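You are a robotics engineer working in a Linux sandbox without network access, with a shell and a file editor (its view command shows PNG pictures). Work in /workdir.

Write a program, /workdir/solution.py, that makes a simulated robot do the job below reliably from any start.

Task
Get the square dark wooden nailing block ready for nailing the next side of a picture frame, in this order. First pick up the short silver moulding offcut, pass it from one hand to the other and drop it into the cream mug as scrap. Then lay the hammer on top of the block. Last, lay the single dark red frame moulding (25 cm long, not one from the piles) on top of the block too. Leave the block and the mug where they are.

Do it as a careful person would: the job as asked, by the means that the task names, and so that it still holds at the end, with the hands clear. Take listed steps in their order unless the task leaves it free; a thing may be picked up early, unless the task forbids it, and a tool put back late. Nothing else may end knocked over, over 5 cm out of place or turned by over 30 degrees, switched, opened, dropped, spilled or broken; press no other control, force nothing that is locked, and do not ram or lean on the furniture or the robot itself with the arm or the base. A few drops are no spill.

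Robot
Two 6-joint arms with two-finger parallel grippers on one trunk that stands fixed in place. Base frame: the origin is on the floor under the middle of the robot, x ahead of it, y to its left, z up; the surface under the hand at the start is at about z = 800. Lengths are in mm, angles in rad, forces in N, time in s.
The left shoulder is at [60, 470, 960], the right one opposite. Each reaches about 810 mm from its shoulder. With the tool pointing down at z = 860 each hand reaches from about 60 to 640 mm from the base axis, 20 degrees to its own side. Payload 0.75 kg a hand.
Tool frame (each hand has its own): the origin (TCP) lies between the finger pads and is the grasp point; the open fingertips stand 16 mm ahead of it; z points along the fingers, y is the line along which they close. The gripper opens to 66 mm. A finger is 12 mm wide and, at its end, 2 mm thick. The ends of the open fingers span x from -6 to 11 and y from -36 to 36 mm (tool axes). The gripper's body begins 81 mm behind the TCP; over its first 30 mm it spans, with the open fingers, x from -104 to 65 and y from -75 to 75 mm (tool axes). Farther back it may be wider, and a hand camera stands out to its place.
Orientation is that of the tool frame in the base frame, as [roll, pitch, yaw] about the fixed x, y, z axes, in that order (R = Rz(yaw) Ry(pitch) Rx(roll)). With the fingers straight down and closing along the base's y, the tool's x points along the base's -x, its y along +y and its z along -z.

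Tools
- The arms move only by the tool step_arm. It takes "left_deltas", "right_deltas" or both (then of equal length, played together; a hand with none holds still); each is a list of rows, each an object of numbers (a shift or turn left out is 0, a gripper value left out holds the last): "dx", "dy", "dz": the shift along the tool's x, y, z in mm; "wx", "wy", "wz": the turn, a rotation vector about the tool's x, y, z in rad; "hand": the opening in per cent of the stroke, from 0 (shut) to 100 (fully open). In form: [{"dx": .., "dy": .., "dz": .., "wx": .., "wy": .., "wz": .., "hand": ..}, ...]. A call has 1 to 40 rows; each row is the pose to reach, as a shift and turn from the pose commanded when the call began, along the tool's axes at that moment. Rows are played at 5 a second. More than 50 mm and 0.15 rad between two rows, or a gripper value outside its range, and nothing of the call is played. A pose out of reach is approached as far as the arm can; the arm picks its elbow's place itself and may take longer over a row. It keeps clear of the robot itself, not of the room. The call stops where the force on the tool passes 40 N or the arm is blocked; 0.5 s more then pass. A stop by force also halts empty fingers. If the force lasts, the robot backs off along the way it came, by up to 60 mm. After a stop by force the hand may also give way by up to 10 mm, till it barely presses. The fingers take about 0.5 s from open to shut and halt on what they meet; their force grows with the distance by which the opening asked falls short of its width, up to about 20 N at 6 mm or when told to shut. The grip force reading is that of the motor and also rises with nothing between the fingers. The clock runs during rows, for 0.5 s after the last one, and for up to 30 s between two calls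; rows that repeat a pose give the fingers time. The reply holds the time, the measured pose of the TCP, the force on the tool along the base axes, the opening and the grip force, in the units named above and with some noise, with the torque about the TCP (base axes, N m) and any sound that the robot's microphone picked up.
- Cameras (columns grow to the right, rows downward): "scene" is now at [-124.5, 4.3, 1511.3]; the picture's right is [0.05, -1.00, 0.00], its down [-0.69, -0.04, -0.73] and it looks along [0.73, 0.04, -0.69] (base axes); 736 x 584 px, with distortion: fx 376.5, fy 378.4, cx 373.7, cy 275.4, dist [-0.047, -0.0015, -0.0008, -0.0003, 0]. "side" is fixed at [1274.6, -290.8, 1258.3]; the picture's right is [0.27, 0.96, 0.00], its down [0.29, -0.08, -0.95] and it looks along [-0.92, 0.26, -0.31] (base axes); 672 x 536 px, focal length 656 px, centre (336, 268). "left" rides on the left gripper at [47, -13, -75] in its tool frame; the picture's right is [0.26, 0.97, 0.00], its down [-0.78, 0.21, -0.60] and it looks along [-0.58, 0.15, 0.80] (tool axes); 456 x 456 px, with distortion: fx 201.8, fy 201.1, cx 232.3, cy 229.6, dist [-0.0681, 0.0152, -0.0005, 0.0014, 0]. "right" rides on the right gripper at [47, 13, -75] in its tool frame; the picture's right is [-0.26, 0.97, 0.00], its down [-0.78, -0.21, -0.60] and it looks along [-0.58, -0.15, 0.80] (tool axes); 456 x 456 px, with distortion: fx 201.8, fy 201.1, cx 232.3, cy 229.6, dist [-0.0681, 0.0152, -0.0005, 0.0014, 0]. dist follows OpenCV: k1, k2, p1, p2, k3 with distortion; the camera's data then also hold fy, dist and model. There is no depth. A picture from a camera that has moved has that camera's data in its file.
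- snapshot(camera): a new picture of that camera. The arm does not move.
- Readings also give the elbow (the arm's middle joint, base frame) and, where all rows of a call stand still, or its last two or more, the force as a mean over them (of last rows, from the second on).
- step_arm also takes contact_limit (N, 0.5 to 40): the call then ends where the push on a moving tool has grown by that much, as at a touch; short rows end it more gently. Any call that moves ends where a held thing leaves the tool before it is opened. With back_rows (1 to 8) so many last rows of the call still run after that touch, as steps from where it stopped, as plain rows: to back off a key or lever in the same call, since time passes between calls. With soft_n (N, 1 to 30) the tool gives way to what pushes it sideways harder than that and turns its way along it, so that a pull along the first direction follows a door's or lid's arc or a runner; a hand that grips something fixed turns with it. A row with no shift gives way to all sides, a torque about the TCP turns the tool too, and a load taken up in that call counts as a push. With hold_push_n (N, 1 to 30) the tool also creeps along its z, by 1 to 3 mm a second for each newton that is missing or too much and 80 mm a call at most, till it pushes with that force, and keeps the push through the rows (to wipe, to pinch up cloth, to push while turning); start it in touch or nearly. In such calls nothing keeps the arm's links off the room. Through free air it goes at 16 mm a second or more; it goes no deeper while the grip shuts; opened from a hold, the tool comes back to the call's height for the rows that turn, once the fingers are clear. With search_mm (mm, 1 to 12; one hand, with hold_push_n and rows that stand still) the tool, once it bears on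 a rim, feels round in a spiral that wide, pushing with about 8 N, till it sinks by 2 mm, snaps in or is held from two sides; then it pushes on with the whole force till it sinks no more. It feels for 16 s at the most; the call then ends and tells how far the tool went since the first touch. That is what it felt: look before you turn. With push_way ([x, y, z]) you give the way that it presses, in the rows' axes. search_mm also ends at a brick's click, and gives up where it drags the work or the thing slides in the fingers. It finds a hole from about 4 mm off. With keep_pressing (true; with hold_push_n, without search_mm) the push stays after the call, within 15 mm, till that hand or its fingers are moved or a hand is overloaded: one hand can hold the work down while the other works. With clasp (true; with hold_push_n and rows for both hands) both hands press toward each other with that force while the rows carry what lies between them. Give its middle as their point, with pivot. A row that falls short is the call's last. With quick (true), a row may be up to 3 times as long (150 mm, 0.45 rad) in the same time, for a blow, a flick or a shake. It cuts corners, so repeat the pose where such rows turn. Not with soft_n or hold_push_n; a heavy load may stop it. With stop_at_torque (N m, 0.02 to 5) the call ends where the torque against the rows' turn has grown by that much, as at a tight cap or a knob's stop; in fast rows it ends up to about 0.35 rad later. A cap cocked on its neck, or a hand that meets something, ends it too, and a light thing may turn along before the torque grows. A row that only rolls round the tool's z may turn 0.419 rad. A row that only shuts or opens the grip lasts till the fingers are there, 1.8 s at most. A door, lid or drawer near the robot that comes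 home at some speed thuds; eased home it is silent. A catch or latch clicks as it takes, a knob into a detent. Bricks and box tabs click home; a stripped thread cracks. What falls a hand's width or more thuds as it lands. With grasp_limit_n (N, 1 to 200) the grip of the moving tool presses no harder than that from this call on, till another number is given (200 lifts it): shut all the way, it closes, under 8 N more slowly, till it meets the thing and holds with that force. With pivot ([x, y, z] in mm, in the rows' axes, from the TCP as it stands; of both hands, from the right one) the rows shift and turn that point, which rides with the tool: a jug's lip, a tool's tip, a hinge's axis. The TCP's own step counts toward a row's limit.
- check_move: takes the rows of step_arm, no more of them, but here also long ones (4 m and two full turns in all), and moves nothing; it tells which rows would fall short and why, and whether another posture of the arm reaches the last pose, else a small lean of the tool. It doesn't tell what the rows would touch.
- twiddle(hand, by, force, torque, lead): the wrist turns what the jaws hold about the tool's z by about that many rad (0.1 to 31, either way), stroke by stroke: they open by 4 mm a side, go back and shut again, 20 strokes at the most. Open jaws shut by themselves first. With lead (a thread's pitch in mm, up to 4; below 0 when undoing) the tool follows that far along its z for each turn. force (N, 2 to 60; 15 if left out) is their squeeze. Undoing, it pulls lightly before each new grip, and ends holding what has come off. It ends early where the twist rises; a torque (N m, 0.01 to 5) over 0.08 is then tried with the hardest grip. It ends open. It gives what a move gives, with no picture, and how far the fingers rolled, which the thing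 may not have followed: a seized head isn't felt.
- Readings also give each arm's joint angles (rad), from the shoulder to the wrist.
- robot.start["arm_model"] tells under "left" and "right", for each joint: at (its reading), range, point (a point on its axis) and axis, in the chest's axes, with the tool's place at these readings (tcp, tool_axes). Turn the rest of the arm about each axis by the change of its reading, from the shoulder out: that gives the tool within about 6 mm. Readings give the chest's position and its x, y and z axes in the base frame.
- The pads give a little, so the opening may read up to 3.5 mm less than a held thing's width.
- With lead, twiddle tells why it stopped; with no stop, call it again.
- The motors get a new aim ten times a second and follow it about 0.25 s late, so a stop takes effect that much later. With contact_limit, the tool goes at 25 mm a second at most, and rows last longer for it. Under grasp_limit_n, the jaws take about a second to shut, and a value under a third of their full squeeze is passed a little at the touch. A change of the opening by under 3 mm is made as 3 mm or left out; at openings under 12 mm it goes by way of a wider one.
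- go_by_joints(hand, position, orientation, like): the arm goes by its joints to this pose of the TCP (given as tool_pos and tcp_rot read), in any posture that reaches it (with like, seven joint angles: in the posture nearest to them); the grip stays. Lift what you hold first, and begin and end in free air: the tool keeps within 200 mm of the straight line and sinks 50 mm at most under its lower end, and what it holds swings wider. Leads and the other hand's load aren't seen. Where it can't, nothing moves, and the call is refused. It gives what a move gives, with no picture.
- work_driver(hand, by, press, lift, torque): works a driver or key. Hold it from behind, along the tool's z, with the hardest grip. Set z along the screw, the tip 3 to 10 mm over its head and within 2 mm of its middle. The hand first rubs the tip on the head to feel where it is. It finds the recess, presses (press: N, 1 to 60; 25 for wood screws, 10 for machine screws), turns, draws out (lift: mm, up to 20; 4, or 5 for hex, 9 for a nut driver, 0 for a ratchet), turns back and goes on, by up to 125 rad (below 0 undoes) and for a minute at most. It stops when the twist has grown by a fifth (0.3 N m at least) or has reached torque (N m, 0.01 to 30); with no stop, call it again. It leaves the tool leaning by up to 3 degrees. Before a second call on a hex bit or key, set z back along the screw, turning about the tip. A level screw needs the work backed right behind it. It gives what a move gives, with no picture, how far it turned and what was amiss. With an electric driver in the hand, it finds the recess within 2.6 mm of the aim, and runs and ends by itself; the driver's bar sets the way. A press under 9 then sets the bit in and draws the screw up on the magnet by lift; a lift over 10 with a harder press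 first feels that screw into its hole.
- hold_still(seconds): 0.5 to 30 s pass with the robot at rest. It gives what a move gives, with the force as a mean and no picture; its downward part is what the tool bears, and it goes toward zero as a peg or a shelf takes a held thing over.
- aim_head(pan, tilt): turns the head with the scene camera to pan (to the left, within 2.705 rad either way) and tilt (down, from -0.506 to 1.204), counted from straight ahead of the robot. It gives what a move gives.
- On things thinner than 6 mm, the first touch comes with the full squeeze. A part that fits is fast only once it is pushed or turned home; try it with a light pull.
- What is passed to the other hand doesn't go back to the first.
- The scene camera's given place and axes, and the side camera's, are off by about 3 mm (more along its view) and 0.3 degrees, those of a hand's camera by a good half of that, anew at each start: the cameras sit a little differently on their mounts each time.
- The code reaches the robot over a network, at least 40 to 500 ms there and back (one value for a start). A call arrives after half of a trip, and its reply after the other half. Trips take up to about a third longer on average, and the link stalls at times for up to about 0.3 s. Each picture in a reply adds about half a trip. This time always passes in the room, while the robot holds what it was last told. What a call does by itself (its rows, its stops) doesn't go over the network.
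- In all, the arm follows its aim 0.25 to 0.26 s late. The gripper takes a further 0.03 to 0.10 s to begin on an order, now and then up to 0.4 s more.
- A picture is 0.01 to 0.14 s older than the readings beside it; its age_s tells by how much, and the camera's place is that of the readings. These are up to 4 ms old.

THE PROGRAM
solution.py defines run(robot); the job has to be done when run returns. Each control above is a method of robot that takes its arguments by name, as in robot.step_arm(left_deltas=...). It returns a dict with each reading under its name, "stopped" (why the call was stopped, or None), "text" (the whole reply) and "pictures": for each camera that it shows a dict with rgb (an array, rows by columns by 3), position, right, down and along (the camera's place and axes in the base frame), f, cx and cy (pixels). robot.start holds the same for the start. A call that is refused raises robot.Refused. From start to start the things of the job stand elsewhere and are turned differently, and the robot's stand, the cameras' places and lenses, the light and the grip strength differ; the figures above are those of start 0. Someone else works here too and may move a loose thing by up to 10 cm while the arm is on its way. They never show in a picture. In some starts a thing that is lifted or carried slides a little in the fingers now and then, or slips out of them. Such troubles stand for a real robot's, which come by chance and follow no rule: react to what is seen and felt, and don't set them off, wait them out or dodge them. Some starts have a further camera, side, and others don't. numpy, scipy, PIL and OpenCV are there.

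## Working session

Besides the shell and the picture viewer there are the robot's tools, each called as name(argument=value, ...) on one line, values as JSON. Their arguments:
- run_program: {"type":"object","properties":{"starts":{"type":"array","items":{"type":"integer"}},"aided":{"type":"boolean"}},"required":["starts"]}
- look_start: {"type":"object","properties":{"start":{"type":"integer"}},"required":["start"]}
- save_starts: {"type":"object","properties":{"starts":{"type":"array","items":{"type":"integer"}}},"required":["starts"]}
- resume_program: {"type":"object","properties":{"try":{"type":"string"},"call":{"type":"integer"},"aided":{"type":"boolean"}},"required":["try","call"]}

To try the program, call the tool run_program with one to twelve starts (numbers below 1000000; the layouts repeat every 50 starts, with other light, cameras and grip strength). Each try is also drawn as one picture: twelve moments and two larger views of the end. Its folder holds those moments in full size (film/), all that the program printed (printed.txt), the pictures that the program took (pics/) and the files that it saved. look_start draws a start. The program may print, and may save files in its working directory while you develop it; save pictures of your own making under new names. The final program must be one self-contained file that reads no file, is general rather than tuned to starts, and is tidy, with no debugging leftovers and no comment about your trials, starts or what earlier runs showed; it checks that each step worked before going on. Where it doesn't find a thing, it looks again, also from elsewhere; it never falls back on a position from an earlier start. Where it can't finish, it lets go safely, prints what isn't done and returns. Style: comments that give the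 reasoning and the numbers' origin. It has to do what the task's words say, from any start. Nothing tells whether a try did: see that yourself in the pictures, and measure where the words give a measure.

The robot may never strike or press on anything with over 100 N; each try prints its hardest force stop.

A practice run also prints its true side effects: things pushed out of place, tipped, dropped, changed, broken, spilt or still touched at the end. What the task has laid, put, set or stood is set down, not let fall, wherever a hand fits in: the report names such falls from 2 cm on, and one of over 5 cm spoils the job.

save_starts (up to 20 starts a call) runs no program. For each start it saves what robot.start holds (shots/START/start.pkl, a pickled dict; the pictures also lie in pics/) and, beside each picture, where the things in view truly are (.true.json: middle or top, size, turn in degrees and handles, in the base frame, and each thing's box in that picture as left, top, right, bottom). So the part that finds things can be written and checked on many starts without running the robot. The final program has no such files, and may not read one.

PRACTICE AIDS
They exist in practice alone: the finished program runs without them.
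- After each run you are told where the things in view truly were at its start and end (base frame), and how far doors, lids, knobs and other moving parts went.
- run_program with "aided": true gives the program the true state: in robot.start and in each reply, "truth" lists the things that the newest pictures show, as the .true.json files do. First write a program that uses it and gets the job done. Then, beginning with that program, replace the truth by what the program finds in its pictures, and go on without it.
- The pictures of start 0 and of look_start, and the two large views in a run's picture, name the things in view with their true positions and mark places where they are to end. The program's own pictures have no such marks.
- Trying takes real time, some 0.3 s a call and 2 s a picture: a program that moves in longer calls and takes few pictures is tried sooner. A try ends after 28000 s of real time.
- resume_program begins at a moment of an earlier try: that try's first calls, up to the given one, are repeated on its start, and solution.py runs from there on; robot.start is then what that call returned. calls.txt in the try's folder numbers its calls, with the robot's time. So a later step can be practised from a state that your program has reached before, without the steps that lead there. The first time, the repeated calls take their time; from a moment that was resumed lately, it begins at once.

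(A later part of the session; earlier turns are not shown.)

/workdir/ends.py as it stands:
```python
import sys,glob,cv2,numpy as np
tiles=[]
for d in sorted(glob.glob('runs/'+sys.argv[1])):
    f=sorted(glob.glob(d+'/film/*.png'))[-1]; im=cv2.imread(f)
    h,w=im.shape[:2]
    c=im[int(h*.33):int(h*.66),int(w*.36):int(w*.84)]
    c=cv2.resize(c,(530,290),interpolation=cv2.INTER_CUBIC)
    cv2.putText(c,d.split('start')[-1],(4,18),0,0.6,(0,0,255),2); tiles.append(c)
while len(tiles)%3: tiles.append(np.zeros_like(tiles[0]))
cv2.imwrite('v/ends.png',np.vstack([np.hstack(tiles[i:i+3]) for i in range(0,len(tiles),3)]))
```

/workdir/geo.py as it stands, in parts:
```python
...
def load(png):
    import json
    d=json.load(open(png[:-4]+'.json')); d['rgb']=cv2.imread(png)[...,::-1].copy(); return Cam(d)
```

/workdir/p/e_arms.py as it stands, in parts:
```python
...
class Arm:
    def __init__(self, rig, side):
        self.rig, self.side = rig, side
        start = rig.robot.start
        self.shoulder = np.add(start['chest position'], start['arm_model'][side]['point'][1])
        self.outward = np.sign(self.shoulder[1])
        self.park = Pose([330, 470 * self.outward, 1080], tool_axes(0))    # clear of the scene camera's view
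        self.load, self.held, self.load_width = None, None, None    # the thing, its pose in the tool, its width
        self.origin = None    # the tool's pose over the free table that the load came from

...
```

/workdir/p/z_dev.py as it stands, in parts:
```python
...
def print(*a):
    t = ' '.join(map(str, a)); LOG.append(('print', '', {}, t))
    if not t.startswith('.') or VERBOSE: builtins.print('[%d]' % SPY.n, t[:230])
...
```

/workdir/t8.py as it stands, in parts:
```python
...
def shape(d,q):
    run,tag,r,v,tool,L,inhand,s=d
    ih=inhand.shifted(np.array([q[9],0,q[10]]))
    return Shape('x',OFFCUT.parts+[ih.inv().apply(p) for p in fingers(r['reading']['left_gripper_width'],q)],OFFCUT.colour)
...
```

View /workdir/v/ends.png

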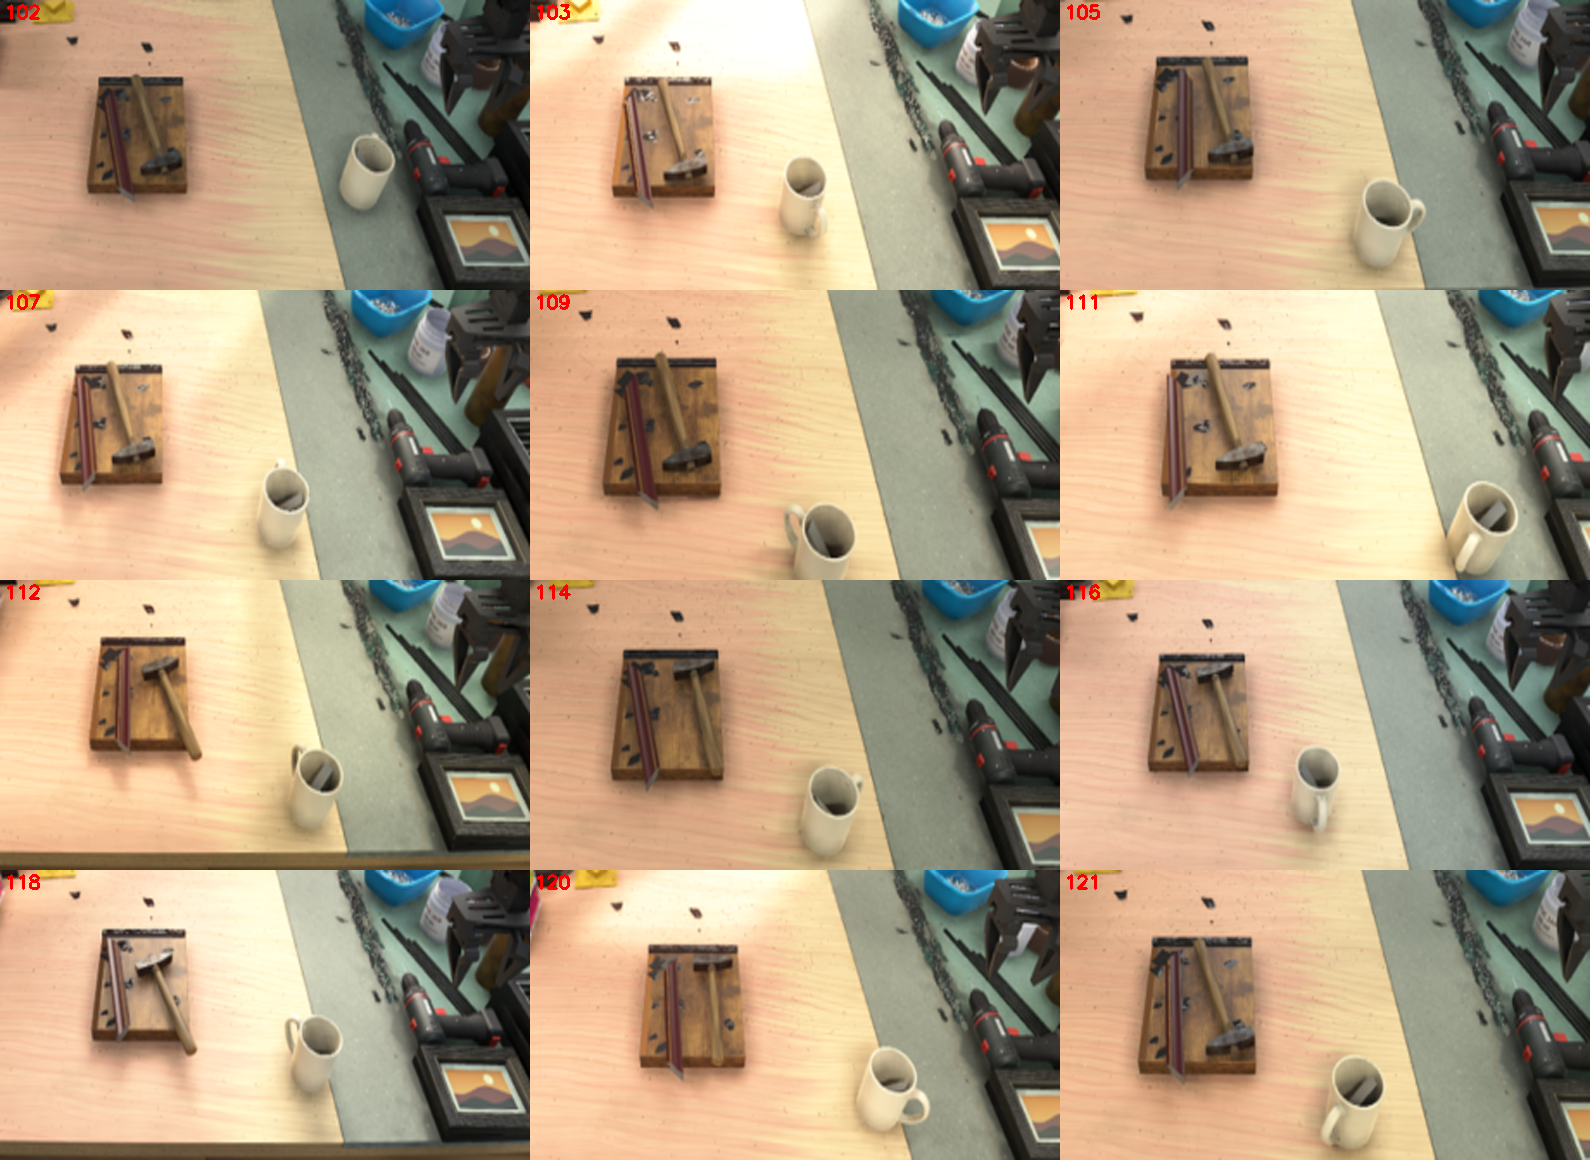

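run_program(starts=[123,125,126,127,128,129,130,131,132,133,134,135])

```text
start 123: the program ran to its end; ended at 220 s after 130 calls; force stops 0; side effects: none; picture: runs/026_start123/film.png
truly, at the start (base frame, mm): silver moulding offcut middle [346.0, 314.0, 809.0], turned -123.0 degrees; mug middle [349.0, -324.0, 847.0], turned 136.0 degrees; hammer middle [533.0, -263.0, 810.0], turned -113.0 degrees; nailing block top [572.0, 50.0, 830.0], turned -91.0 degrees; twenty-five centimetre red frame moulding middle [570.0, 313.0, 809.0], turned -142.0 degrees; nailing block middle [580.0, 50.0, 818.0], turned -90.0 degrees
truly, at the end (base frame, mm): silver moulding offcut middle [355.0, -329.0, 838.0], turned -51.0 degrees; mug middle [349.0, -324.0, 847.0], turned 136.0 degrees; hammer middle [517.0, -19.0, 840.0], turned -159.0 degrees; nailing block top [572.0, 50.0, 830.0], turned -91.0 degrees; twenty-five centimetre red frame moulding middle [532.0, 97.0, 839.0], turned -167.0 degrees; charcoal picture frame middle [344.0, -624.0, 827.0], turned -92.0 degrees; drill speed switch middle [473.0, -537.0, 826.0], slid to 0.0 (shut 0.0, open 10.0); black picture frame middle [342.0, -622.0, 809.0], turned -90.0 degrees; cordless drill middle [473.0, -610.0, 825.0], turned -3.0 degrees; drill trigger middle [498.0, -608.0, 825.0], slid to -0.0 (shut 0.0, open 8.0); drill clutch ring middle [537.0, -568.0, 825.0], turned to -0.0 degrees (shut 0.0, open 288.0); rear battery catch middle [435.0, -699.0, 826.0], turned to -0.0 degrees (shut 0.0, open 10.0); drill chuck middle [570.0, -570.0, 824.0], turned to -0.0 degrees (shut 0.0, open 360.0); drill battery middle [464.0, -699.0, 825.0], turned -3.0 degrees; black spacer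 strip middle [616.0, -671.0, 803.0], turned -161.0 degrees; black spacer strip middle [611.0, -683.0, 803.0], turned -161.0 degrees
truly, parts that move: drill speed switch slides from 0 (shut) to 10 (open) mm: 0 at the start, 0 to 0 on the way, 0 at the end; drill trigger slides from 0 (shut) to 8 (open) mm: -0 at the start, -0 to -0 on the way, -0 at the end; drill clutch ring turns from 0 (shut) to 288 (open) degrees: -0 at the start, -0 to -0 on the way, -0 at the end; rear battery catch turns from 0 (shut) to 10 (open) degrees: -0 at the start, -0 to -0 on the way, -0 at the end; drill chuck turns from 0 (shut) to 360 (open) degrees: -0 at the start, -0 to -0 on the way, -0 at the end; front clamp screw turns from 0 (shut) to 1440 (open) degrees: 0 at the start, 0 to 0 on the way, 0 at the end; blue mini drawer slides from 0 (shut) to 88 (open) mm: -0 at the start, -0 to -0 on the way, -0 at the end; red mini drawer slides from 0 (shut) to 88 (open) mm: 0 at the start, 0 to 0 on the way, 0 at the end
Done.

start 125: the program ran to its end; ended at 261 s after 140 calls; force stops 0; side effects: none; picture: runs/026_start125/film.png
truly, at the start (base frame, mm): silver moulding offcut middle [363.0, 397.0, 809.0], turned -22.0 degrees; mug middle [283.0, -170.0, 847.0], turned 108.0 degrees; hammer middle [543.0, -253.0, 810.0], turned -45.0 degrees; nailing block top [522.0, 50.0, 830.0], turned -91.0 degrees; twenty-five centimetre red frame moulding middle [558.0, 270.0, 809.0], turned -6.0 degrees; nailing block middle [530.0, 50.0, 818.0], turned -90.0 degrees
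truly, at the end (base frame, mm): silver moulding offcut middle [293.0, -178.0, 838.0], turned 69.0 degrees; mug middle [283.0, -170.0, 847.0], turned 108.0 degrees; hammer middle [531.0, 23.0, 844.0], turned 13.0 degrees; nailing block top [522.0, 48.0, 830.0], turned -91.0 degrees; twenty-five centimetre red frame moulding middle [483.0, 95.0, 839.0], turned 7.0 degrees; drill speed switch middle [423.0, -537.0, 826.0], slid to 0.0 (shut 0.0, open 10.0); cordless drill middle [423.0, -610.0, 825.0], turned -3.0 degrees; charcoal picture frame middle [294.0, -624.0, 827.0], turned -92.0 degrees; drill trigger middle [448.0, -608.0, 825.0], slid to -0.0 (shut 0.0, open 8.0); black picture frame middle [292.0, -622.0, 809.0], turned -90.0 degrees; drill clutch ring middle [487.0, -568.0, 825.0], turned to -0.0 degrees (shut 0.0, open 288.0); drill chuck middle [520.0, -570.0, 824.0], turned to -0.0 degrees (shut 0.0, open 360.0); rear battery catch middle [385.0, -699.0, 826.0], turned to -0.0 degrees (shut 0.0, open 10.0); drill battery middle [414.0, -699.0, 825.0], turned -3.0 degrees; black spacer strip middle [566.0, -671.0, 803.0], turned -161.0 degrees; black spacer strip middle [581.0, -655.0, 803.0], turned -161.0 degrees
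truly, parts that move: drill speed switch slides from 0 (shut) to 10 (open) mm: 0 at the start, 0 to 0 on the way, 0 at the end; drill trigger slides from 0 (shut) to 8 (open) mm: -0 at the start, -0 to -0 on the way, -0 at the end; drill clutch ring turns from 0 (shut) to 288 (open) degrees: -0 at the start, -0 to -0 on the way, -0 at the end; drill chuck turns from 0 (shut) to 360 (open) degrees: -0 at the start, -0 to -0 on the way, -0 at the end; rear battery catch turns from 0 (shut) to 10 (open) degrees: -0 at the start, -0 to -0 on the way, -0 at the end; blue mini drawer slides from 0 (shut) to 88 (open) mm: -0 at the start, -0 to -0 on the way, -0 at the end; red mini drawer slides from 0 (shut) to 88 (open) mm: 0 at the start, 0 to 0 on the way, 0 at the end; front clamp screw turns from 0 (shut) to 1440 (open) degrees: 0 at the start, 0 to 0 on the way, 0 at the end
Setback: the hammer slipped in the right hand.
Done.

start 126: the program ran to its end; ended at 218 s after 123 calls; force stops 0; side effects: none; picture: runs/026_start126/film.png
truly, at the start (base frame, mm): silver moulding offcut middle [468.0, 272.0, 809.0], turned -58.0 degrees; mug middle [302.0, -280.0, 847.0], turned -147.0 degrees; hammer middle [706.0, -246.0, 810.0], turned -14.0 degrees; nailing block top [522.0, 0.0, 830.0], turned -91.0 degrees; twenty-five centimetre red frame moulding middle [606.0, 247.0, 809.0], turned -90.0 degrees; nailing block middle [530.0, 0.0, 818.0], turned -90.0 degrees
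truly, at the end (base frame, mm): silver moulding offcut middle [322.0, -261.0, 838.0], turned 57.0 degrees; mug middle [302.0, -280.0, 847.0], turned -147.0 degrees; hammer middle [550.0, -37.0, 844.0], turned 7.0 degrees; nailing block top [522.0, 0.0, 830.0], turned -91.0 degrees; twenty-five centimetre red frame moulding middle [494.0, 43.0, 839.0], turned -9.0 degrees; drill speed switch middle [423.0, -587.0, 826.0], slid to 0.0 (shut 0.0, open 10.0); cordless drill middle [423.0, -660.0, 825.0], turned -3.0 degrees; charcoal picture frame middle [294.0, -674.0, 827.0], turned -92.0 degrees; drill clutch ring middle [487.0, -618.0, 825.0], turned to -0.0 degrees (shut 0.0, open 288.0); drill trigger middle [448.0, -657.0, 825.0], slid to -0.0 (shut 0.0, open 8.0); black picture frame middle [292.0, -672.0, 809.0], turned -90.0 degrees; drill chuck middle [520.0, -620.0, 824.0], turned to -0.0 degrees (shut 0.0, open 360.0); rear battery catch middle [386.0, -749.0, 826.0], turned to -0.0 degrees (shut 0.0, open 10.0); drill battery middle [414.0, -749.0, 825.0], turned -3.0 degrees; front clamp screw middle [508.0, 710.0, 823.0], turned to 0.0 degrees (shut 0.0, open 1440.0); front battery catch middle [442.0, -752.0, 825.0], turned to -0.0 degrees (shut 0.0, open 10.0)
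truly, parts that move: drill speed switch slides from 0 (shut) to 10 (open) mm: 0 at the start, 0 to 0 on the way, 0 at the end; drill clutch ring turns from 0 (shut) to 288 (open) degrees: -0 at the start, -0 to -0 on the way, -0 at the end; drill trigger slides from 0 (shut) to 8 (open) mm: -0 at the start, -0 to -0 on the way, -0 at the end; drill chuck turns from 0 (shut) to 360 (open) degrees: -0 at the start, -0 to -0 on the way, -0 at the end; rear battery catch turns from 0 (shut) to 10 (open) degrees: -0 at the start, -0 to -0 on the way, -0 at the end; front clamp screw turns from 0 (shut) to 1440 (open) degrees: 0 at the start, 0 to 0 on the way, 0 at the end; front battery catch turns from 0 (shut) to 10 (open) degrees: -0 at the start, -0 to -0 on the way, -0 at the end; blue mini drawer slides from 0 (shut) to 88 (open) mm: -0 at the start, -0 to -0 on the way, -0 at the end
Done.

start 127: the program ran to its end; ended at 202 s after 129 calls; force stops 0; side effects: none; picture: runs/026_start127/film.png
truly, at the start (base frame, mm): silver moulding offcut middle [306.0, 418.0, 809.0], turned -1.0 degrees; mug middle [325.0, -269.0, 847.0], turned 159.0 degrees; hammer middle [561.0, -252.0, 810.0], turned -26.0 degrees; nailing block top [522.0, 50.0, 830.0], turned -91.0 degrees; twenty-five centimetre red frame moulding middle [509.0, 363.0, 809.0], turned 22.0 degrees; nailing block middle [530.0, 50.0, 818.0], turned -90.0 degrees
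truly, at the end (base frame, mm): silver moulding offcut middle [348.0, -283.0, 837.0], turned -56.0 degrees; mug middle [325.0, -269.0, 847.0], turned 159.0 degrees; hammer middle [522.0, 30.0, 840.0], turned 17.0 degrees; nailing block top [522.0, 51.0, 830.0], turned -91.0 degrees; twenty-five centimetre red frame moulding middle [483.0, 97.0, 839.0], turned 8.0 degrees; drill speed switch middle [423.0, -537.0, 826.0], slid to 0.0 (shut 0.0, open 10.0); cordless drill middle [423.0, -610.0, 825.0], turned -3.0 degrees; charcoal picture frame middle [294.0, -624.0, 827.0], turned -92.0 degrees; drill trigger middle [448.0, -608.0, 825.0], slid to -0.0 (shut 0.0, open 8.0); black picture frame middle [292.0, -622.0, 809.0], turned -90.0 degrees; drill clutch ring middle [487.0, -568.0, 825.0], turned to -0.0 degrees (shut 0.0, open 288.0); drill chuck middle [520.0, -570.0, 824.0], turned to -0.0 degrees (shut 0.0, open 360.0); rear battery catch middle [385.0, -699.0, 826.0], turned to -0.0 degrees (shut 0.0, open 10.0); drill battery middle [414.0, -699.0, 825.0], turned -3.0 degrees; black spacer strip middle [566.0, -671.0, 803.0], turned -161.0 degrees; black spacer strip middle [581.0, -655.0, 803.0], turned -161.0 degrees
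truly, parts that move: drill speed switch slides from 0 (shut) to 10 (open) mm: 0 at the start, 0 to 0 on the way, 0 at the end; drill trigger slides from 0 (shut) to 8 (open) mm: -0 at the start, -0 to -0 on the way, -0 at the end; drill clutch ring turns from 0 (shut) to 288 (open) degrees: -0 at the start, -0 to -0 on the way, -0 at the end; drill chuck turns from 0 (shut) to 360 (open) degrees: -0 at the start, -0 to -0 on the way, -0 at the end; rear battery catch turns from 0 (shut) to 10 (open) degrees: -0 at the start, -0 to -0 on the way, -0 at the end; front clamp screw turns from 0 (shut) to 1440 (open) degrees: 0 at the start, 0 to 0 on the way, 0 at the end; red mini drawer slides from 0 (shut) to 88 (open) mm: 0 at the start, 0 to 0 on the way, 0 at the end; blue mini drawer slides from 0 (shut) to 88 (open) mm: -0 at the start, -0 to -0 on the way, -0 at the end
Setback: the red moulding slipped in the left hand.
Done.

start 128: the program ran to its end; ended at 209 s after 116 calls; force stops 0; side effects: none; picture: runs/026_start128/film.png
truly, at the start (base frame, mm): silver moulding offcut middle [445.0, 412.0, 809.0], turned 36.0 degrees; mug middle [309.0, -113.0, 847.0], turned -129.0 degrees; hammer middle [553.0, -306.0, 810.0], turned -80.0 degrees; nailing block top [522.0, 100.0, 830.0], turned -91.0 degrees; twenty-five centimetre red frame moulding middle [447.0, 287.0, 809.0], turned 165.0 degrees; nailing block middle [530.0, 100.0, 818.0], turned -90.0 degrees
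truly, at the end (base frame, mm): silver moulding offcut middle [326.0, -91.0, 838.0], turned 55.0 degrees; mug middle [309.0, -113.0, 847.0], turned -129.0 degrees; hammer middle [521.0, 83.0, 840.0], turned 13.0 degrees; nailing block top [522.0, 99.0, 830.0], turned -91.0 degrees; twenty-five centimetre red frame moulding middle [486.0, 156.0, 839.0], turned -175.0 degrees; drill speed switch middle [423.0, -487.0, 826.0], slid to 0.0 (shut 0.0, open 10.0); charcoal picture frame middle [294.0, -574.0, 827.0], turned -92.0 degrees; cordless drill middle [423.0, -560.0, 825.0], turned -3.0 degrees; black picture frame middle [292.0, -572.0, 809.0], turned -90.0 degrees; drill trigger middle [448.0, -557.0, 825.0], slid to -0.0 (shut 0.0, open 8.0); drill clutch ring middle [487.0, -518.0, 825.0], turned to -0.0 degrees (shut 0.0, open 288.0); rear battery catch middle [386.0, -649.0, 826.0], turned to -0.0 degrees (shut 0.0, open 10.0); drill battery middle [414.0, -649.0, 825.0], turned -3.0 degrees; drill chuck middle [520.0, -520.0, 824.0], turned to -0.0 degrees (shut 0.0, open 360.0); bronze water bottle middle [555.0, -742.0, 919.0], turned -90.0 degrees; black spacer strip middle [566.0, -620.0, 803.0], turned -161.0 degrees
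truly, parts that move: drill speed switch slides from 0 (shut) to 10 (open) mm: 0 at the start, 0 to 0 on the way, 0 at the end; drill trigger slides from 0 (shut) to 8 (open) mm: -0 at the start, -0 to -0 on the way, -0 at the end; drill clutch ring turns from 0 (shut) to 288 (open) degrees: -0 at the start, -0 to -0 on the way, -0 at the end; rear battery catch turns from 0 (shut) to 10 (open) degrees: -0 at the start, -0 to -0 on the way, -0 at the end; drill chuck turns from 0 (shut) to 360 (open) degrees: -0 at the start, -0 to -0 on the way, -0 at the end; blue mini drawer slides from 0 (shut) to 88 (open) mm: -0 at the start, -0 to -0 on the way, -0 at the end; red mini drawer slides from 0 (shut) to 88 (open) mm: 0 at the start, 0 to 0 on the way, 0 at the end; green mini drawer slides from 0 (shut) to 88 (open) mm: -0 at the start, -0 to -0 on the way, -0 at the end
Done.

start 129: the program ran to its end; ended at 214 s after 138 calls; force stops 0; side effects: none; picture: runs/026_start129/film.png
truly, at the start (base frame, mm): silver moulding offcut middle [381.0, 406.0, 809.0], turned 171.0 degrees; mug middle [286.0, -233.0, 847.0], turned -79.0 degrees; hammer middle [595.0, -235.0, 810.0], turned -77.0 degrees; nailing block top [522.0, 50.0, 830.0], turned -91.0 degrees; twenty-five centimetre red frame moulding middle [473.0, 365.0, 809.0], turned -87.0 degrees; nailing block middle [530.0, 50.0, 818.0], turned -90.0 degrees
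truly, at the end (base frame, mm): silver moulding offcut middle [280.0, -225.0, 838.0], turned 72.0 degrees; mug middle [286.0, -233.0, 847.0], turned -79.0 degrees; hammer middle [495.0, 2.0, 840.0], turned -163.0 degrees; nailing block top [522.0, 51.0, 830.0], turned -91.0 degrees; twenty-five centimetre red frame moulding middle [496.0, 105.0, 839.0], turned 16.0 degrees; drill speed switch middle [423.0, -537.0, 826.0], slid to 0.0 (shut 0.0, open 10.0); cordless drill middle [423.0, -610.0, 825.0], turned -3.0 degrees; charcoal picture frame middle [294.0, -624.0, 827.0], turned -92.0 degrees; drill trigger middle [448.0, -607.0, 825.0], slid to -0.0 (shut 0.0, open 8.0); black picture frame middle [292.0, -622.0, 809.0], turned -90.0 degrees; drill clutch ring middle [487.0, -568.0, 825.0], turned to -0.0 degrees (shut 0.0, open 288.0); drill chuck middle [520.0, -570.0, 824.0], turned to -0.0 degrees (shut 0.0, open 360.0); rear battery catch middle [386.0, -699.0, 826.0], turned to -0.0 degrees (shut 0.0, open 10.0); drill battery middle [414.0, -699.0, 825.0], turned -3.0 degrees; black spacer strip middle [566.0, -670.0, 803.0], turned -161.0 degrees; black spacer strip middle [582.0, -655.0, 803.0], turned -161.0 degrees
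truly, parts that move: drill speed switch slides from 0 (shut) to 10 (open) mm: 0 at the start, 0 to 0 on the way, 0 at the end; drill trigger slides from 0 (shut) to 8 (open) mm: -0 at the start, -0 to -0 on the way, -0 at the end; drill clutch ring turns from 0 (shut) to 288 (open) degrees: -0 at the start, -0 to -0 on the way, -0 at the end; drill chuck turns from 0 (shut) to 360 (open) degrees: -0 at the start, -0 to -0 on the way, -0 at the end; rear battery catch turns from 0 (shut) to 10 (open) degrees: -0 at the start, -0 to -0 on the way, -0 at the end; blue mini drawer slides from 0 (shut) to 88 (open) mm: -0 at the start, -0 to -0 on the way, -0 at the end; red mini drawer slides from 0 (shut) to 88 (open) mm: 0 at the start, 0 to 0 on the way, 0 at the end; front clamp screw turns from 0 (shut) to 1440 (open) degrees: 0 at the start, 0 to 0 on the way, 0 at the end
Setback: the silver offcut is not where it was seen.
Done.

start 130: the program ran to its end; ended at 231 s after 144 calls; force stops 1, the hardest at 40 N; side effects: none; picture: runs/026_start130/film.png
truly, at the start (base frame, mm): silver moulding offcut middle [356.0, 434.0, 809.0], turned 158.0 degrees; mug middle [334.0, -356.0, 847.0], turned -88.0 degrees; hammer middle [583.0, -209.0, 810.0], turned -88.0 degrees; nailing block top [522.0, 50.0, 830.0], turned -91.0 degrees; twenty-five centimetre red frame moulding middle [370.0, 155.0, 809.0], turned -87.0 degrees; nailing block middle [530.0, 50.0, 818.0], turned -90.0 degrees; drill speed switch middle [423.0, -537.0, 826.0], slid to 0.0 (shut 0.0, open 10.0); cordless drill middle [423.0, -610.0, 825.0], turned -3.0 degrees; drill clutch ring middle [487.0, -568.0, 825.0], turned to -0.0 degrees (shut 0.0, open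 288.0); drill chuck middle [520.0, -570.0, 824.0], turned to -0.0 degrees (shut 0.0, open 360.0)
truly, at the end (base frame, mm): silver moulding offcut middle [328.0, -329.0, 837.0], turned -55.0 degrees; mug middle [334.0, -356.0, 847.0], turned -88.0 degrees; hammer middle [483.0, -7.0, 840.0], turned -164.0 degrees; nailing block top [527.0, 47.0, 830.0], turned -91.0 degrees; twenty-five centimetre red frame moulding middle [504.0, 117.0, 839.0], turned 12.0 degrees; drill speed switch middle [423.0, -537.0, 826.0], slid to 0.0 (shut 0.0, open 10.0); cordless drill middle [423.0, -610.0, 825.0], turned -3.0 degrees; charcoal picture frame middle [294.0, -624.0, 827.0], turned -92.0 degrees; drill trigger middle [448.0, -607.0, 825.0], slid to -0.0 (shut 0.0, open 8.0); black picture frame middle [292.0, -622.0, 809.0], turned -90.0 degrees; drill clutch ring middle [487.0, -568.0, 825.0], turned to -0.0 degrees (shut 0.0, open 288.0); drill chuck middle [520.0, -570.0, 824.0], turned to -0.0 degrees (shut 0.0, open 360.0); rear battery catch middle [386.0, -699.0, 826.0], turned to -0.0 degrees (shut 0.0, open 10.0); drill battery middle [414.0, -699.0, 825.0], turned -3.0 degrees; black spacer strip middle [566.0, -670.0, 803.0], turned -161.0 degrees; black spacer strip middle [582.0, -655.0, 803.0], turned -161.0 degrees
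truly, parts that move: drill speed switch slides from 0 (shut) to 10 (open) mm: 0 at the start, 0 to 0 on the way, 0 at the end; drill clutch ring turns from 0 (shut) to 288 (open) degrees: -0 at the start, -0 to -0 on the way, -0 at the end; drill chuck turns from 0 (shut) to 360 (open) degrees: -0 at the start, -0 to -0 on the way, -0 at the end; drill trigger slides from 0 (shut) to 8 (open) mm: -0 at the start, -0 to -0 on the way, -0 at the end; rear battery catch turns from 0 (shut) to 10 (open) degrees: -0 at the start, -0 to -0 on the way, -0 at the end; front clamp screw turns from 0 (shut) to 1440 (open) degrees: 0 at the start, 0 to 0 on the way, 0 at the end; blue mini drawer slides from 0 (shut) to 88 (open) mm: -0 at the start, -0 to -0 on the way, -0 at the end; front clamp jaw slides from 0 (shut) to 12 (open) mm: 0 at the start, 0 to 0 on the way, 0 at the end
Setback: stopped in row 2 (left hand): the force on the tool passed its limit at 40 N (the readings are from after the stop); the commanded pose is now the measured one.
Done.

start 131: the program ran to its end; ended at 177 s after 111 calls; force stops 0; side effects: none; picture: runs/026_start131/film.png
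truly, at the start (base frame, mm): silver moulding offcut middle [345.0, 452.0, 809.0], turned -169.0 degrees; mug middle [308.0, -170.0, 847.0], turned -25.0 degrees; hammer middle [580.0, -187.0, 810.0], turned 3.0 degrees; nailing block top [522.0, 50.0, 830.0], turned -91.0 degrees; twenty-five centimetre red frame moulding middle [601.0, 322.0, 809.0], turned 49.0 degrees; nailing block middle [530.0, 50.0, 818.0], turned -90.0 degrees
truly, at the end (base frame, mm): silver moulding offcut middle [289.0, -172.0, 837.0], turned 70.0 degrees; mug middle [308.0, -170.0, 847.0], turned -25.0 degrees; hammer middle [527.0, 31.0, 843.0], turned 18.0 degrees; nailing block top [522.0, 50.0, 830.0], turned -91.0 degrees; twenty-five centimetre red frame moulding middle [484.0, 96.0, 839.0], turned 10.0 degrees; drill speed switch middle [423.0, -537.0, 826.0], slid to 0.0 (shut 0.0, open 10.0); cordless drill middle [423.0, -610.0, 825.0], turned -3.0 degrees; charcoal picture frame middle [294.0, -624.0, 827.0], turned -92.0 degrees; drill trigger middle [448.0, -608.0, 825.0], slid to -0.0 (shut 0.0, open 8.0); black picture frame middle [292.0, -622.0, 809.0], turned -90.0 degrees; drill clutch ring middle [487.0, -568.0, 825.0], turned to -0.0 degrees (shut 0.0, open 288.0); drill chuck middle [520.0, -570.0, 824.0], turned to -0.0 degrees (shut 0.0, open 360.0); rear battery catch middle [385.0, -699.0, 826.0], turned to -0.0 degrees (shut 0.0, open 10.0); drill battery middle [414.0, -699.0, 825.0], turned -3.0 degrees; black spacer strip middle [566.0, -671.0, 803.0], turned -161.0 degrees; black spacer strip middle [581.0, -655.0, 803.0], turned -161.0 degrees
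truly, parts that move: drill speed switch slides from 0 (shut) to 10 (open) mm: 0 at the start, 0 to 0 on the way, 0 at the end; drill trigger slides from 0 (shut) to 8 (open) mm: -0 at the start, -0 to -0 on the way, -0 at the end; drill clutch ring turns from 0 (shut) to 288 (open) degrees: -0 at the start, -0 to -0 on the way, -0 at the end; drill chuck turns from 0 (shut) to 360 (open) degrees: -0 at the start, -0 to -0 on the way, -0 at the end; rear battery catch turns from 0 (shut) to 10 (open) degrees: -0 at the start, -0 to -0 on the way, -0 at the end; front clamp screw turns from 0 (shut) to 1440 (open) degrees: 0 at the start, 0 to 0 on the way, 0 at the end; front clamp jaw slides from 0 (shut) to 12 (open) mm: 0 at the start, 0 to 0 on the way, 0 at the end; red mini drawer slides from 0 (shut) to 88 (open) mm: 0 at the start, 0 to 0 on the way, 0 at the end
Done.

start 132: the program ran to its end; ended at 233 s after 139 calls; force stops 0; side effects: none; picture: runs/026_start132/film.png
truly, at the start (base frame, mm): silver moulding offcut middle [423.0, 357.0, 809.0], turned -160.0 degrees; mug middle [342.0, -152.0, 847.0], turned 35.0 degrees; hammer middle [588.0, -272.0, 810.0], turned -89.0 degrees; nailing block top [522.0, 100.0, 830.0], turned -91.0 degrees; twenty-five centimetre red frame moulding middle [514.0, 261.0, 809.0], turned -8.0 degrees; nailing block middle [530.0, 100.0, 818.0], turned -90.0 degrees
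truly, at the end (base frame, mm): silver moulding offcut middle [326.0, -172.0, 838.0], turned 88.0 degrees; mug middle [342.0, -152.0, 847.0], turned 35.0 degrees; hammer middle [453.0, 31.0, 840.0], turned -149.0 degrees; nailing block top [522.0, 101.0, 830.0], turned -91.0 degrees; twenty-five centimetre red frame moulding middle [491.0, 164.0, 839.0], turned 19.0 degrees; drill speed switch middle [423.0, -487.0, 826.0], slid to 0.0 (shut 0.0, open 10.0); charcoal picture frame middle [294.0, -574.0, 827.0], turned -92.0 degrees; cordless drill middle [423.0, -560.0, 825.0], turned -3.0 degrees; black picture frame middle [292.0, -572.0, 809.0], turned -90.0 degrees; drill trigger middle [448.0, -558.0, 825.0], slid to -0.0 (shut 0.0, open 8.0); drill clutch ring middle [487.0, -518.0, 825.0], turned to -0.0 degrees (shut 0.0, open 288.0); rear battery catch middle [385.0, -649.0, 826.0], turned to -0.0 degrees (shut 0.0, open 10.0); drill battery middle [414.0, -649.0, 825.0], turned -3.0 degrees; drill chuck middle [520.0, -520.0, 824.0], turned to -0.0 degrees (shut 0.0, open 360.0); bronze water bottle middle [555.0, -742.0, 919.0], turned -90.0 degrees; black spacer strip middle [566.0, -621.0, 803.0], turned -161.0 degrees
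truly, parts that move: drill speed switch slides from 0 (shut) to 10 (open) mm: 0 at the start, 0 to 0 on the way, 0 at the end; drill trigger slides from 0 (shut) to 8 (open) mm: -0 at the start, -0 to -0 on the way, -0 at the end; drill clutch ring turns from 0 (shut) to 288 (open) degrees: -0 at the start, -0 to -0 on the way, -0 at the end; rear battery catch turns from 0 (shut) to 10 (open) degrees: -0 at the start, -0 to -0 on the way, -0 at the end; drill chuck turns from 0 (shut) to 360 (open) degrees: -0 at the start, -0 to -0 on the way, -0 at the end; blue mini drawer slides from 0 (shut) to 88 (open) mm: -0 at the start, -0 to -0 on the way, -0 at the end; green mini drawer slides from 0 (shut) to 88 (open) mm: -0 at the start, -0 to -0 on the way, -0 at the end; pink mini drawer slides from 0 (shut) to 88 (open) mm: -0 at the start, -0 to -0 on the way, -0 at the end
Setback: the hammer has been moved.
Done.

start 133: the program ran to its end; ended at 221 s after 123 calls; force stops 0; side effects: none; picture: runs/026_start133/film.png
truly, at the start (base frame, mm): silver moulding offcut middle [286.0, 220.0, 809.0], turned -174.0 degrees; mug middle [349.0, -335.0, 847.0], turned 73.0 degrees; hammer middle [465.0, -181.0, 810.0], turned -175.0 degrees; nailing block top [522.0, 0.0, 830.0], turned -91.0 degrees; twenty-five centimetre red frame moulding middle [584.0, 258.0, 809.0], turned -29.0 degrees; nailing block middle [530.0, 0.0, 818.0], turned -90.0 degrees; drill speed switch middle [423.0, -587.0, 826.0], slid to 0.0 (shut 0.0, open 10.0)
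truly, at the end (base frame, mm): silver moulding offcut middle [340.0, -361.0, 837.0], turned 63.0 degrees; mug middle [349.0, -335.0, 847.0], turned 73.0 degrees; hammer middle [499.0, -43.0, 840.0], turned -171.0 degrees; nailing block top [523.0, 1.0, 830.0], turned -91.0 degrees; twenty-five centimetre red frame moulding middle [482.0, 41.0, 839.0], turned 8.0 degrees; drill speed switch middle [423.0, -587.0, 826.0], slid to 0.0 (shut 0.0, open 10.0); cordless drill middle [423.0, -660.0, 825.0], turned -3.0 degrees; charcoal picture frame middle [294.0, -674.0, 827.0], turned -92.0 degrees; drill clutch ring middle [487.0, -618.0, 825.0], turned to -0.0 degrees (shut 0.0, open 288.0); drill trigger middle [448.0, -657.0, 825.0], slid to -0.0 (shut 0.0, open 8.0); black picture frame middle [292.0, -672.0, 809.0], turned -90.0 degrees; drill chuck middle [520.0, -620.0, 824.0], turned to -0.0 degrees (shut 0.0, open 360.0); rear battery catch middle [386.0, -749.0, 826.0], turned to -0.0 degrees (shut 0.0, open 10.0); drill battery middle [414.0, -749.0, 825.0], turned -3.0 degrees; front clamp screw middle [508.0, 710.0, 823.0], turned to 0.0 degrees (shut 0.0, open 1440.0); front clamp jaw middle [560.0, 710.0, 821.0], slid to 0.0 (shut 0.0, open 12.0)
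truly, parts that move: drill speed switch slides from 0 (shut) to 10 (open) mm: 0 at the start, 0 to 0 on the way, 0 at the end; drill clutch ring turns from 0 (shut) to 288 (open) degrees: -0 at the start, -0 to -0 on the way, -0 at the end; drill trigger slides from 0 (shut) to 8 (open) mm: -0 at the start, -0 to -0 on the way, -0 at the end; drill chuck turns from 0 (shut) to 360 (open) degrees: -0 at the start, -0 to -0 on the way, -0 at the end; rear battery catch turns from 0 (shut) to 10 (open) degrees: -0 at the start, -0 to -0 on the way, -0 at the end; front clamp screw turns from 0 (shut) to 1440 (open) degrees: 0 at the start, 0 to 0 on the way, 0 at the end; front clamp jaw slides from 0 (shut) to 12 (open) mm: 0 at the start, 0 to 0 on the way, 0 at the end; red mini drawer slides from 0 (shut) to 88 (open) mm: 0 at the start, 0 to 0 on the way, 0 at the end
Done.

start 134: the program ran to its end; ended at 220 s after 129 calls; force stops 0; side effects: none; picture: runs/026_start134/film.png
truly, at the start (base frame, mm): silver moulding offcut middle [294.0, 408.0, 809.0], turned 104.0 degrees; mug middle [379.0, -268.0, 847.0], turned 112.0 degrees; hammer middle [583.0, -300.0, 810.0], turned -52.0 degrees; nailing block top [522.0, 50.0, 830.0], turned -91.0 degrees; twenty-five centimetre red frame moulding middle [529.0, 322.0, 809.0], turned -117.0 degrees; nailing block middle [530.0, 50.0, 818.0], turned -90.0 degrees
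truly, at the end (base frame, mm): silver moulding offcut middle [377.0, -289.0, 837.0], turned 22.0 degrees; mug middle [379.0, -268.0, 847.0], turned 112.0 degrees; hammer middle [498.0, -5.0, 840.0], turned -169.0 degrees; nailing block top [522.0, 48.0, 830.0], turned -91.0 degrees; twenty-five centimetre red frame moulding middle [494.0, 95.0, 839.0], turned -165.0 degrees; drill speed switch middle [423.0, -537.0, 826.0], slid to 0.0 (shut 0.0, open 10.0); cordless drill middle [423.0, -610.0, 825.0], turned -3.0 degrees; charcoal picture frame middle [294.0, -624.0, 827.0], turned -92.0 degrees; drill trigger middle [448.0, -608.0, 825.0], slid to -0.0 (shut 0.0, open 8.0); black picture frame middle [292.0, -622.0, 809.0], turned -90.0 degrees; drill clutch ring middle [487.0, -568.0, 825.0], turned to -0.0 degrees (shut 0.0, open 288.0); drill chuck middle [520.0, -570.0, 824.0], turned to -0.0 degrees (shut 0.0, open 360.0); rear battery catch middle [385.0, -699.0, 826.0], turned to -0.0 degrees (shut 0.0, open 10.0); drill battery middle [414.0, -699.0, 825.0], turned -3.0 degrees; black spacer strip middle [566.0, -671.0, 803.0], turned -161.0 degrees; black spacer strip middle [581.0, -655.0, 803.0], turned -161.0 degrees
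truly, parts that move: drill speed switch slides from 0 (shut) to 10 (open) mm: 0 at the start, 0 to 0 on the way, 0 at the end; drill trigger slides from 0 (shut) to 8 (open) mm: -0 at the start, -0 to -0 on the way, -0 at the end; drill clutch ring turns from 0 (shut) to 288 (open) degrees: -0 at the start, -0 to -0 on the way, -0 at the end; drill chuck turns from 0 (shut) to 360 (open) degrees: -0 at the start, -0 to -0 on the way, -0 at the end; rear battery catch turns from 0 (shut) to 10 (open) degrees: -0 at the start, -0 to -0 on the way, -0 at the end; front clamp screw turns from 0 (shut) to 1440 (open) degrees: 0 at the start, 0 to 0 on the way, 0 at the end; red mini drawer slides from 0 (shut) to 88 (open) mm: 0 at the start, 0 to 0 on the way, 0 at the end; blue mini drawer slides from 0 (shut) to 88 (open) mm: -0 at the start, -0 to -0 on the way, -0 at the end
Setback: the silver offcut is not where it was seen.
Done.

start 135: the program ran to its end; ended at 231 s after 126 calls; force stops 1, the hardest at 40 N; side effects: none; picture: runs/026_start135/film.png
truly, at the start (base frame, mm): silver moulding offcut middle [392.0, 456.0, 809.0], turned -10.0 degrees; mug middle [330.0, -409.0, 847.0], turned 5.0 degrees; hammer middle [586.0, -214.0, 810.0], turned -84.0 degrees; nailing block top [522.0, 50.0, 830.0], turned -91.0 degrees; twenty-five centimetre red frame moulding middle [534.0, 296.0, 809.0], turned -88.0 degrees; nailing block middle [530.0, 50.0, 818.0], turned -90.0 degrees
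truly, at the end (base frame, mm): silver moulding offcut middle [318.0, -403.0, 838.0], turned 54.0 degrees; mug middle [330.0, -409.0, 847.0], turned 5.0 degrees; hammer middle [496.0, 3.0, 840.0], turned -163.0 degrees; nailing block top [522.0, 50.0, 830.0], turned -91.0 degrees; twenty-five centimetre red frame moulding middle [491.0, 104.0, 839.0], turned 14.0 degrees; drill speed switch middle [423.0, -537.0, 826.0], slid to 0.0 (shut 0.0, open 10.0); cordless drill middle [423.0, -610.0, 825.0], turned -3.0 degrees; charcoal picture frame middle [294.0, -624.0, 827.0], turned -92.0 degrees; drill trigger middle [448.0, -607.0, 825.0], slid to -0.0 (shut 0.0, open 8.0); black picture frame middle [292.0, -622.0, 809.0], turned -90.0 degrees; drill clutch ring middle [487.0, -568.0, 825.0], turned to -0.0 degrees (shut 0.0, open 288.0); drill chuck middle [520.0, -570.0, 824.0], turned to -0.0 degrees (shut 0.0, open 360.0); rear battery catch middle [386.0, -699.0, 826.0], turned to -0.0 degrees (shut 0.0, open 10.0); drill battery middle [414.0, -699.0, 825.0], turned -3.0 degrees; black spacer strip middle [566.0, -670.0, 803.0], turned -161.0 degrees; black spacer strip middle [582.0, -655.0, 803.0], turned -161.0 degrees
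truly, parts that move: drill speed switch slides from 0 (shut) to 10 (open) mm: 0 at the start, 0 to 0 on the way, 0 at the end; drill trigger slides from 0 (shut) to 8 (open) mm: -0 at the start, -0 to -0 on the way, -0 at the end; drill clutch ring turns from 0 (shut) to 288 (open) degrees: -0 at the start, -0 to -0 on the way, -0 at the end; drill chuck turns from 0 (shut) to 360 (open) degrees: -0 at the start, -0 to -0 on the way, -0 at the end; rear battery catch turns from 0 (shut) to 10 (open) degrees: -0 at the start, -0 to -0 on the way, -0 at the end; front clamp screw turns from 0 (shut) to 1440 (open) degrees: 0 at the start, 0 to 0 on the way, 0 at the end; blue mini drawer slides from 0 (shut) to 88 (open) mm: -0 at the start, -0 to -0 on the way, -0 at the end; front clamp jaw slides from 0 (shut) to 12 (open) mm: 0 at the start, 0 to 0 on the way, 0 at the end
Done.
```

```bash
cd /workdir && python ends.py '026*'; sed -n 100,150p runs/026_start130/calls.txt | cut -c1-200; ls runs/026_start130/pics | tr '\n' ' '
```

```text
100 156.6 s aim_head
101 156.7 s snapshot
102 164.3 s step_arm
103 164.4 s snapshot
104 166.8 s step_arm
105 166.9 s snapshot
106 168.8 s step_arm
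107 168.9 s snapshot
108 170.3 s step_arm
109 171.3 s step_arm
110 172.3 s step_arm
111 173.4 s step_arm
112 176.3 s step_arm
113 181.1 s step_arm
114 182.2 s aim_head
115 182.3 s snapshot
116 190.2 s step_arm
117 190.2 s snapshot
118 192.7 s step_arm
119 192.8 s snapshot
120 194.6 s step_arm
121 195.6 s step_arm
122 195.7 s snapshot
123 197.1 s step_arm
124 198.1 s step_arm
125 198.3 s snapshot
126 199.6 s step_arm
127 200.6 s step_arm
128 201.8 s step_arm
129 204.2 s step_arm
130 205.2 s step_arm
131 210.6 s step_arm
132 210.7 s snapshot
133 212.1 s step_arm
134 213.9 s step_arm
135 215.0 s step_arm
136 216.2 s step_arm
137 217.2 s step_arm
138 218.4 s step_arm
139 220.4 s step_arm
140 222.4 s step_arm
141 226.6 s step_arm
142 227.7 s aim_head
143 227.8 s snapshot
144 231.3 s step_arm
000_left.json 000_left.png 000_right.json 000_right.png 000_scene.json 000_scene.png 000_side.json 000_side.png 004_scene.json 004_scene.png 007_left.json 007_left.png 009_left.json 009_left.png 011_left.json 011_left.png 014_left.json 014_left.png 028_right.json 028_right.png 036_right.json 036_right.png 043_right.json 043_right.png 051_right.json 051_right.png 055_right.json 055_right.png 079_scene.json 079_scene.png 082_right.json 082_right.png 084_right.json 084_right.png 090_right.json 090_right.png 101_scene.json 101_scene.png 123_scene.json 123_scene.png 125_left.json 125_left.png 128_left.json 128_left.png 130_left.json 130_left.png 139_scene.json 139_scene.png 141_left.json 141_left.png 144_left.json 144_left.png 147_left.json 147_left.png 150_left.json 150_left.png 158_scene.json 158_scene.png 170_scene.json 170_scene.png 
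```

View /workdir/v/ends.png

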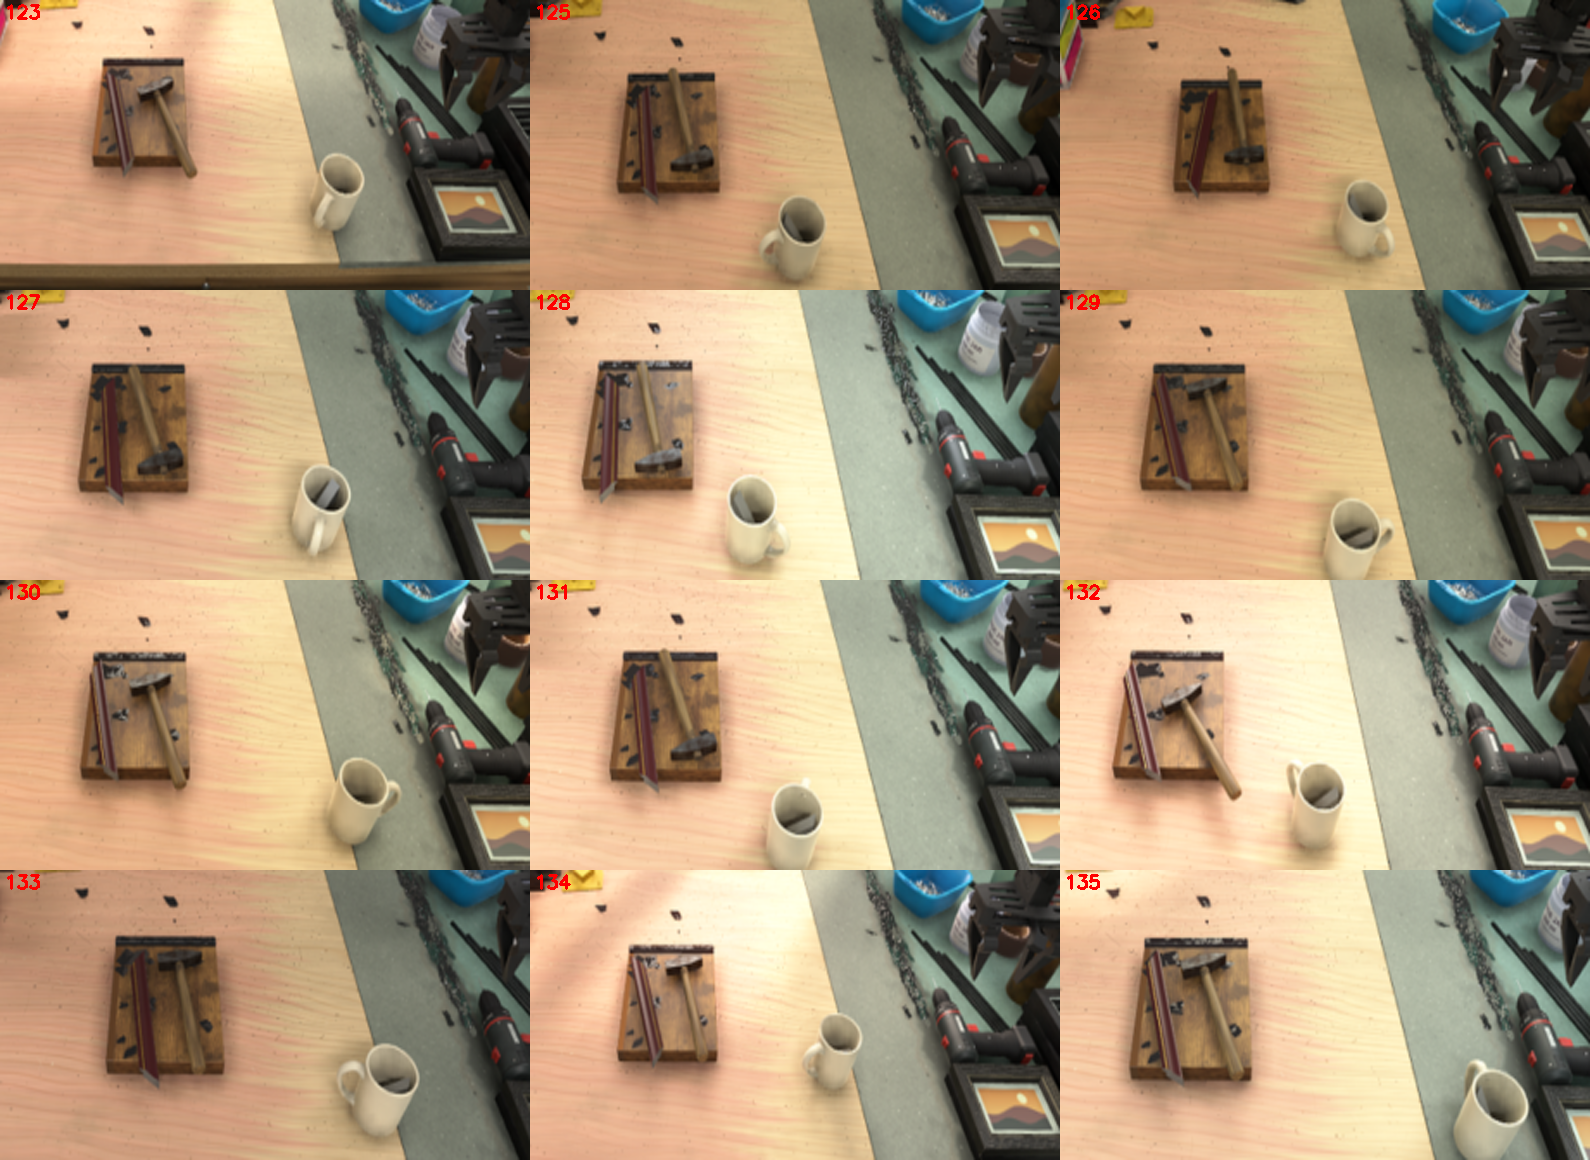

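```bash
cd /workdir && python - <<'E'
import cv2,numpy as np,json
d='runs/026_start130/pics/'
t=[]
for n in ('123_scene','125_left','128_left','139_scene','141_left','150_left'):
    im=cv2.imread(d+n+'.png')
    if 'scene' in n: h,w=im.shape[:2]; im=im[int(h*.33):int(h*.70),int(w*.28):int(w*.575)]
    im=cv2.resize(im,(456,456),interpolation=cv2.INTER_CUBIC); cv2.putText(im,n,(4,18),0,0.6,(0,0,255),2); t.append(im)
    j=json.load(open(d+n+'.json')); print(n,{k:j[k] for k in j if k in('position','along')})
cv2.imwrite('v/m.png',np.vstack([np.hstack(t[:3]),np.hstack(t[3:])]))
E
ls runs/026_start130/film
```

```text
123_scene {'position': [-126.2, 0.1, 1508.1], 'along': [0.6985, 0.001, -0.7156]}
125_left {'position': [349.9, 223.4, 1017.4], 'along': [0.203, -0.7447, -0.6358]}
128_left {'position': [354.9, 213.8, 946.4], 'along': [0.2467, -0.7478, -0.6164]}
139_scene {'position': [-126.2, 0.1, 1508.1], 'along': [0.6985, 0.001, -0.7156]}
141_left {'position': [347.9, 211.2, 1034.7], 'along': [0.2226, -0.6202, -0.7522]}
150_left {'position': [347.8, 207.2, 895.3], 'along': [0.2282, -0.6191, -0.7514]}
00_0s.png
01_17s.png
02_36s.png
03_59s.png
04_81s.png
05_98s.png
06_114s.png
07_129s.png
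08_156s.png
09_182s.png
10_211s.png
11_231s.png
```

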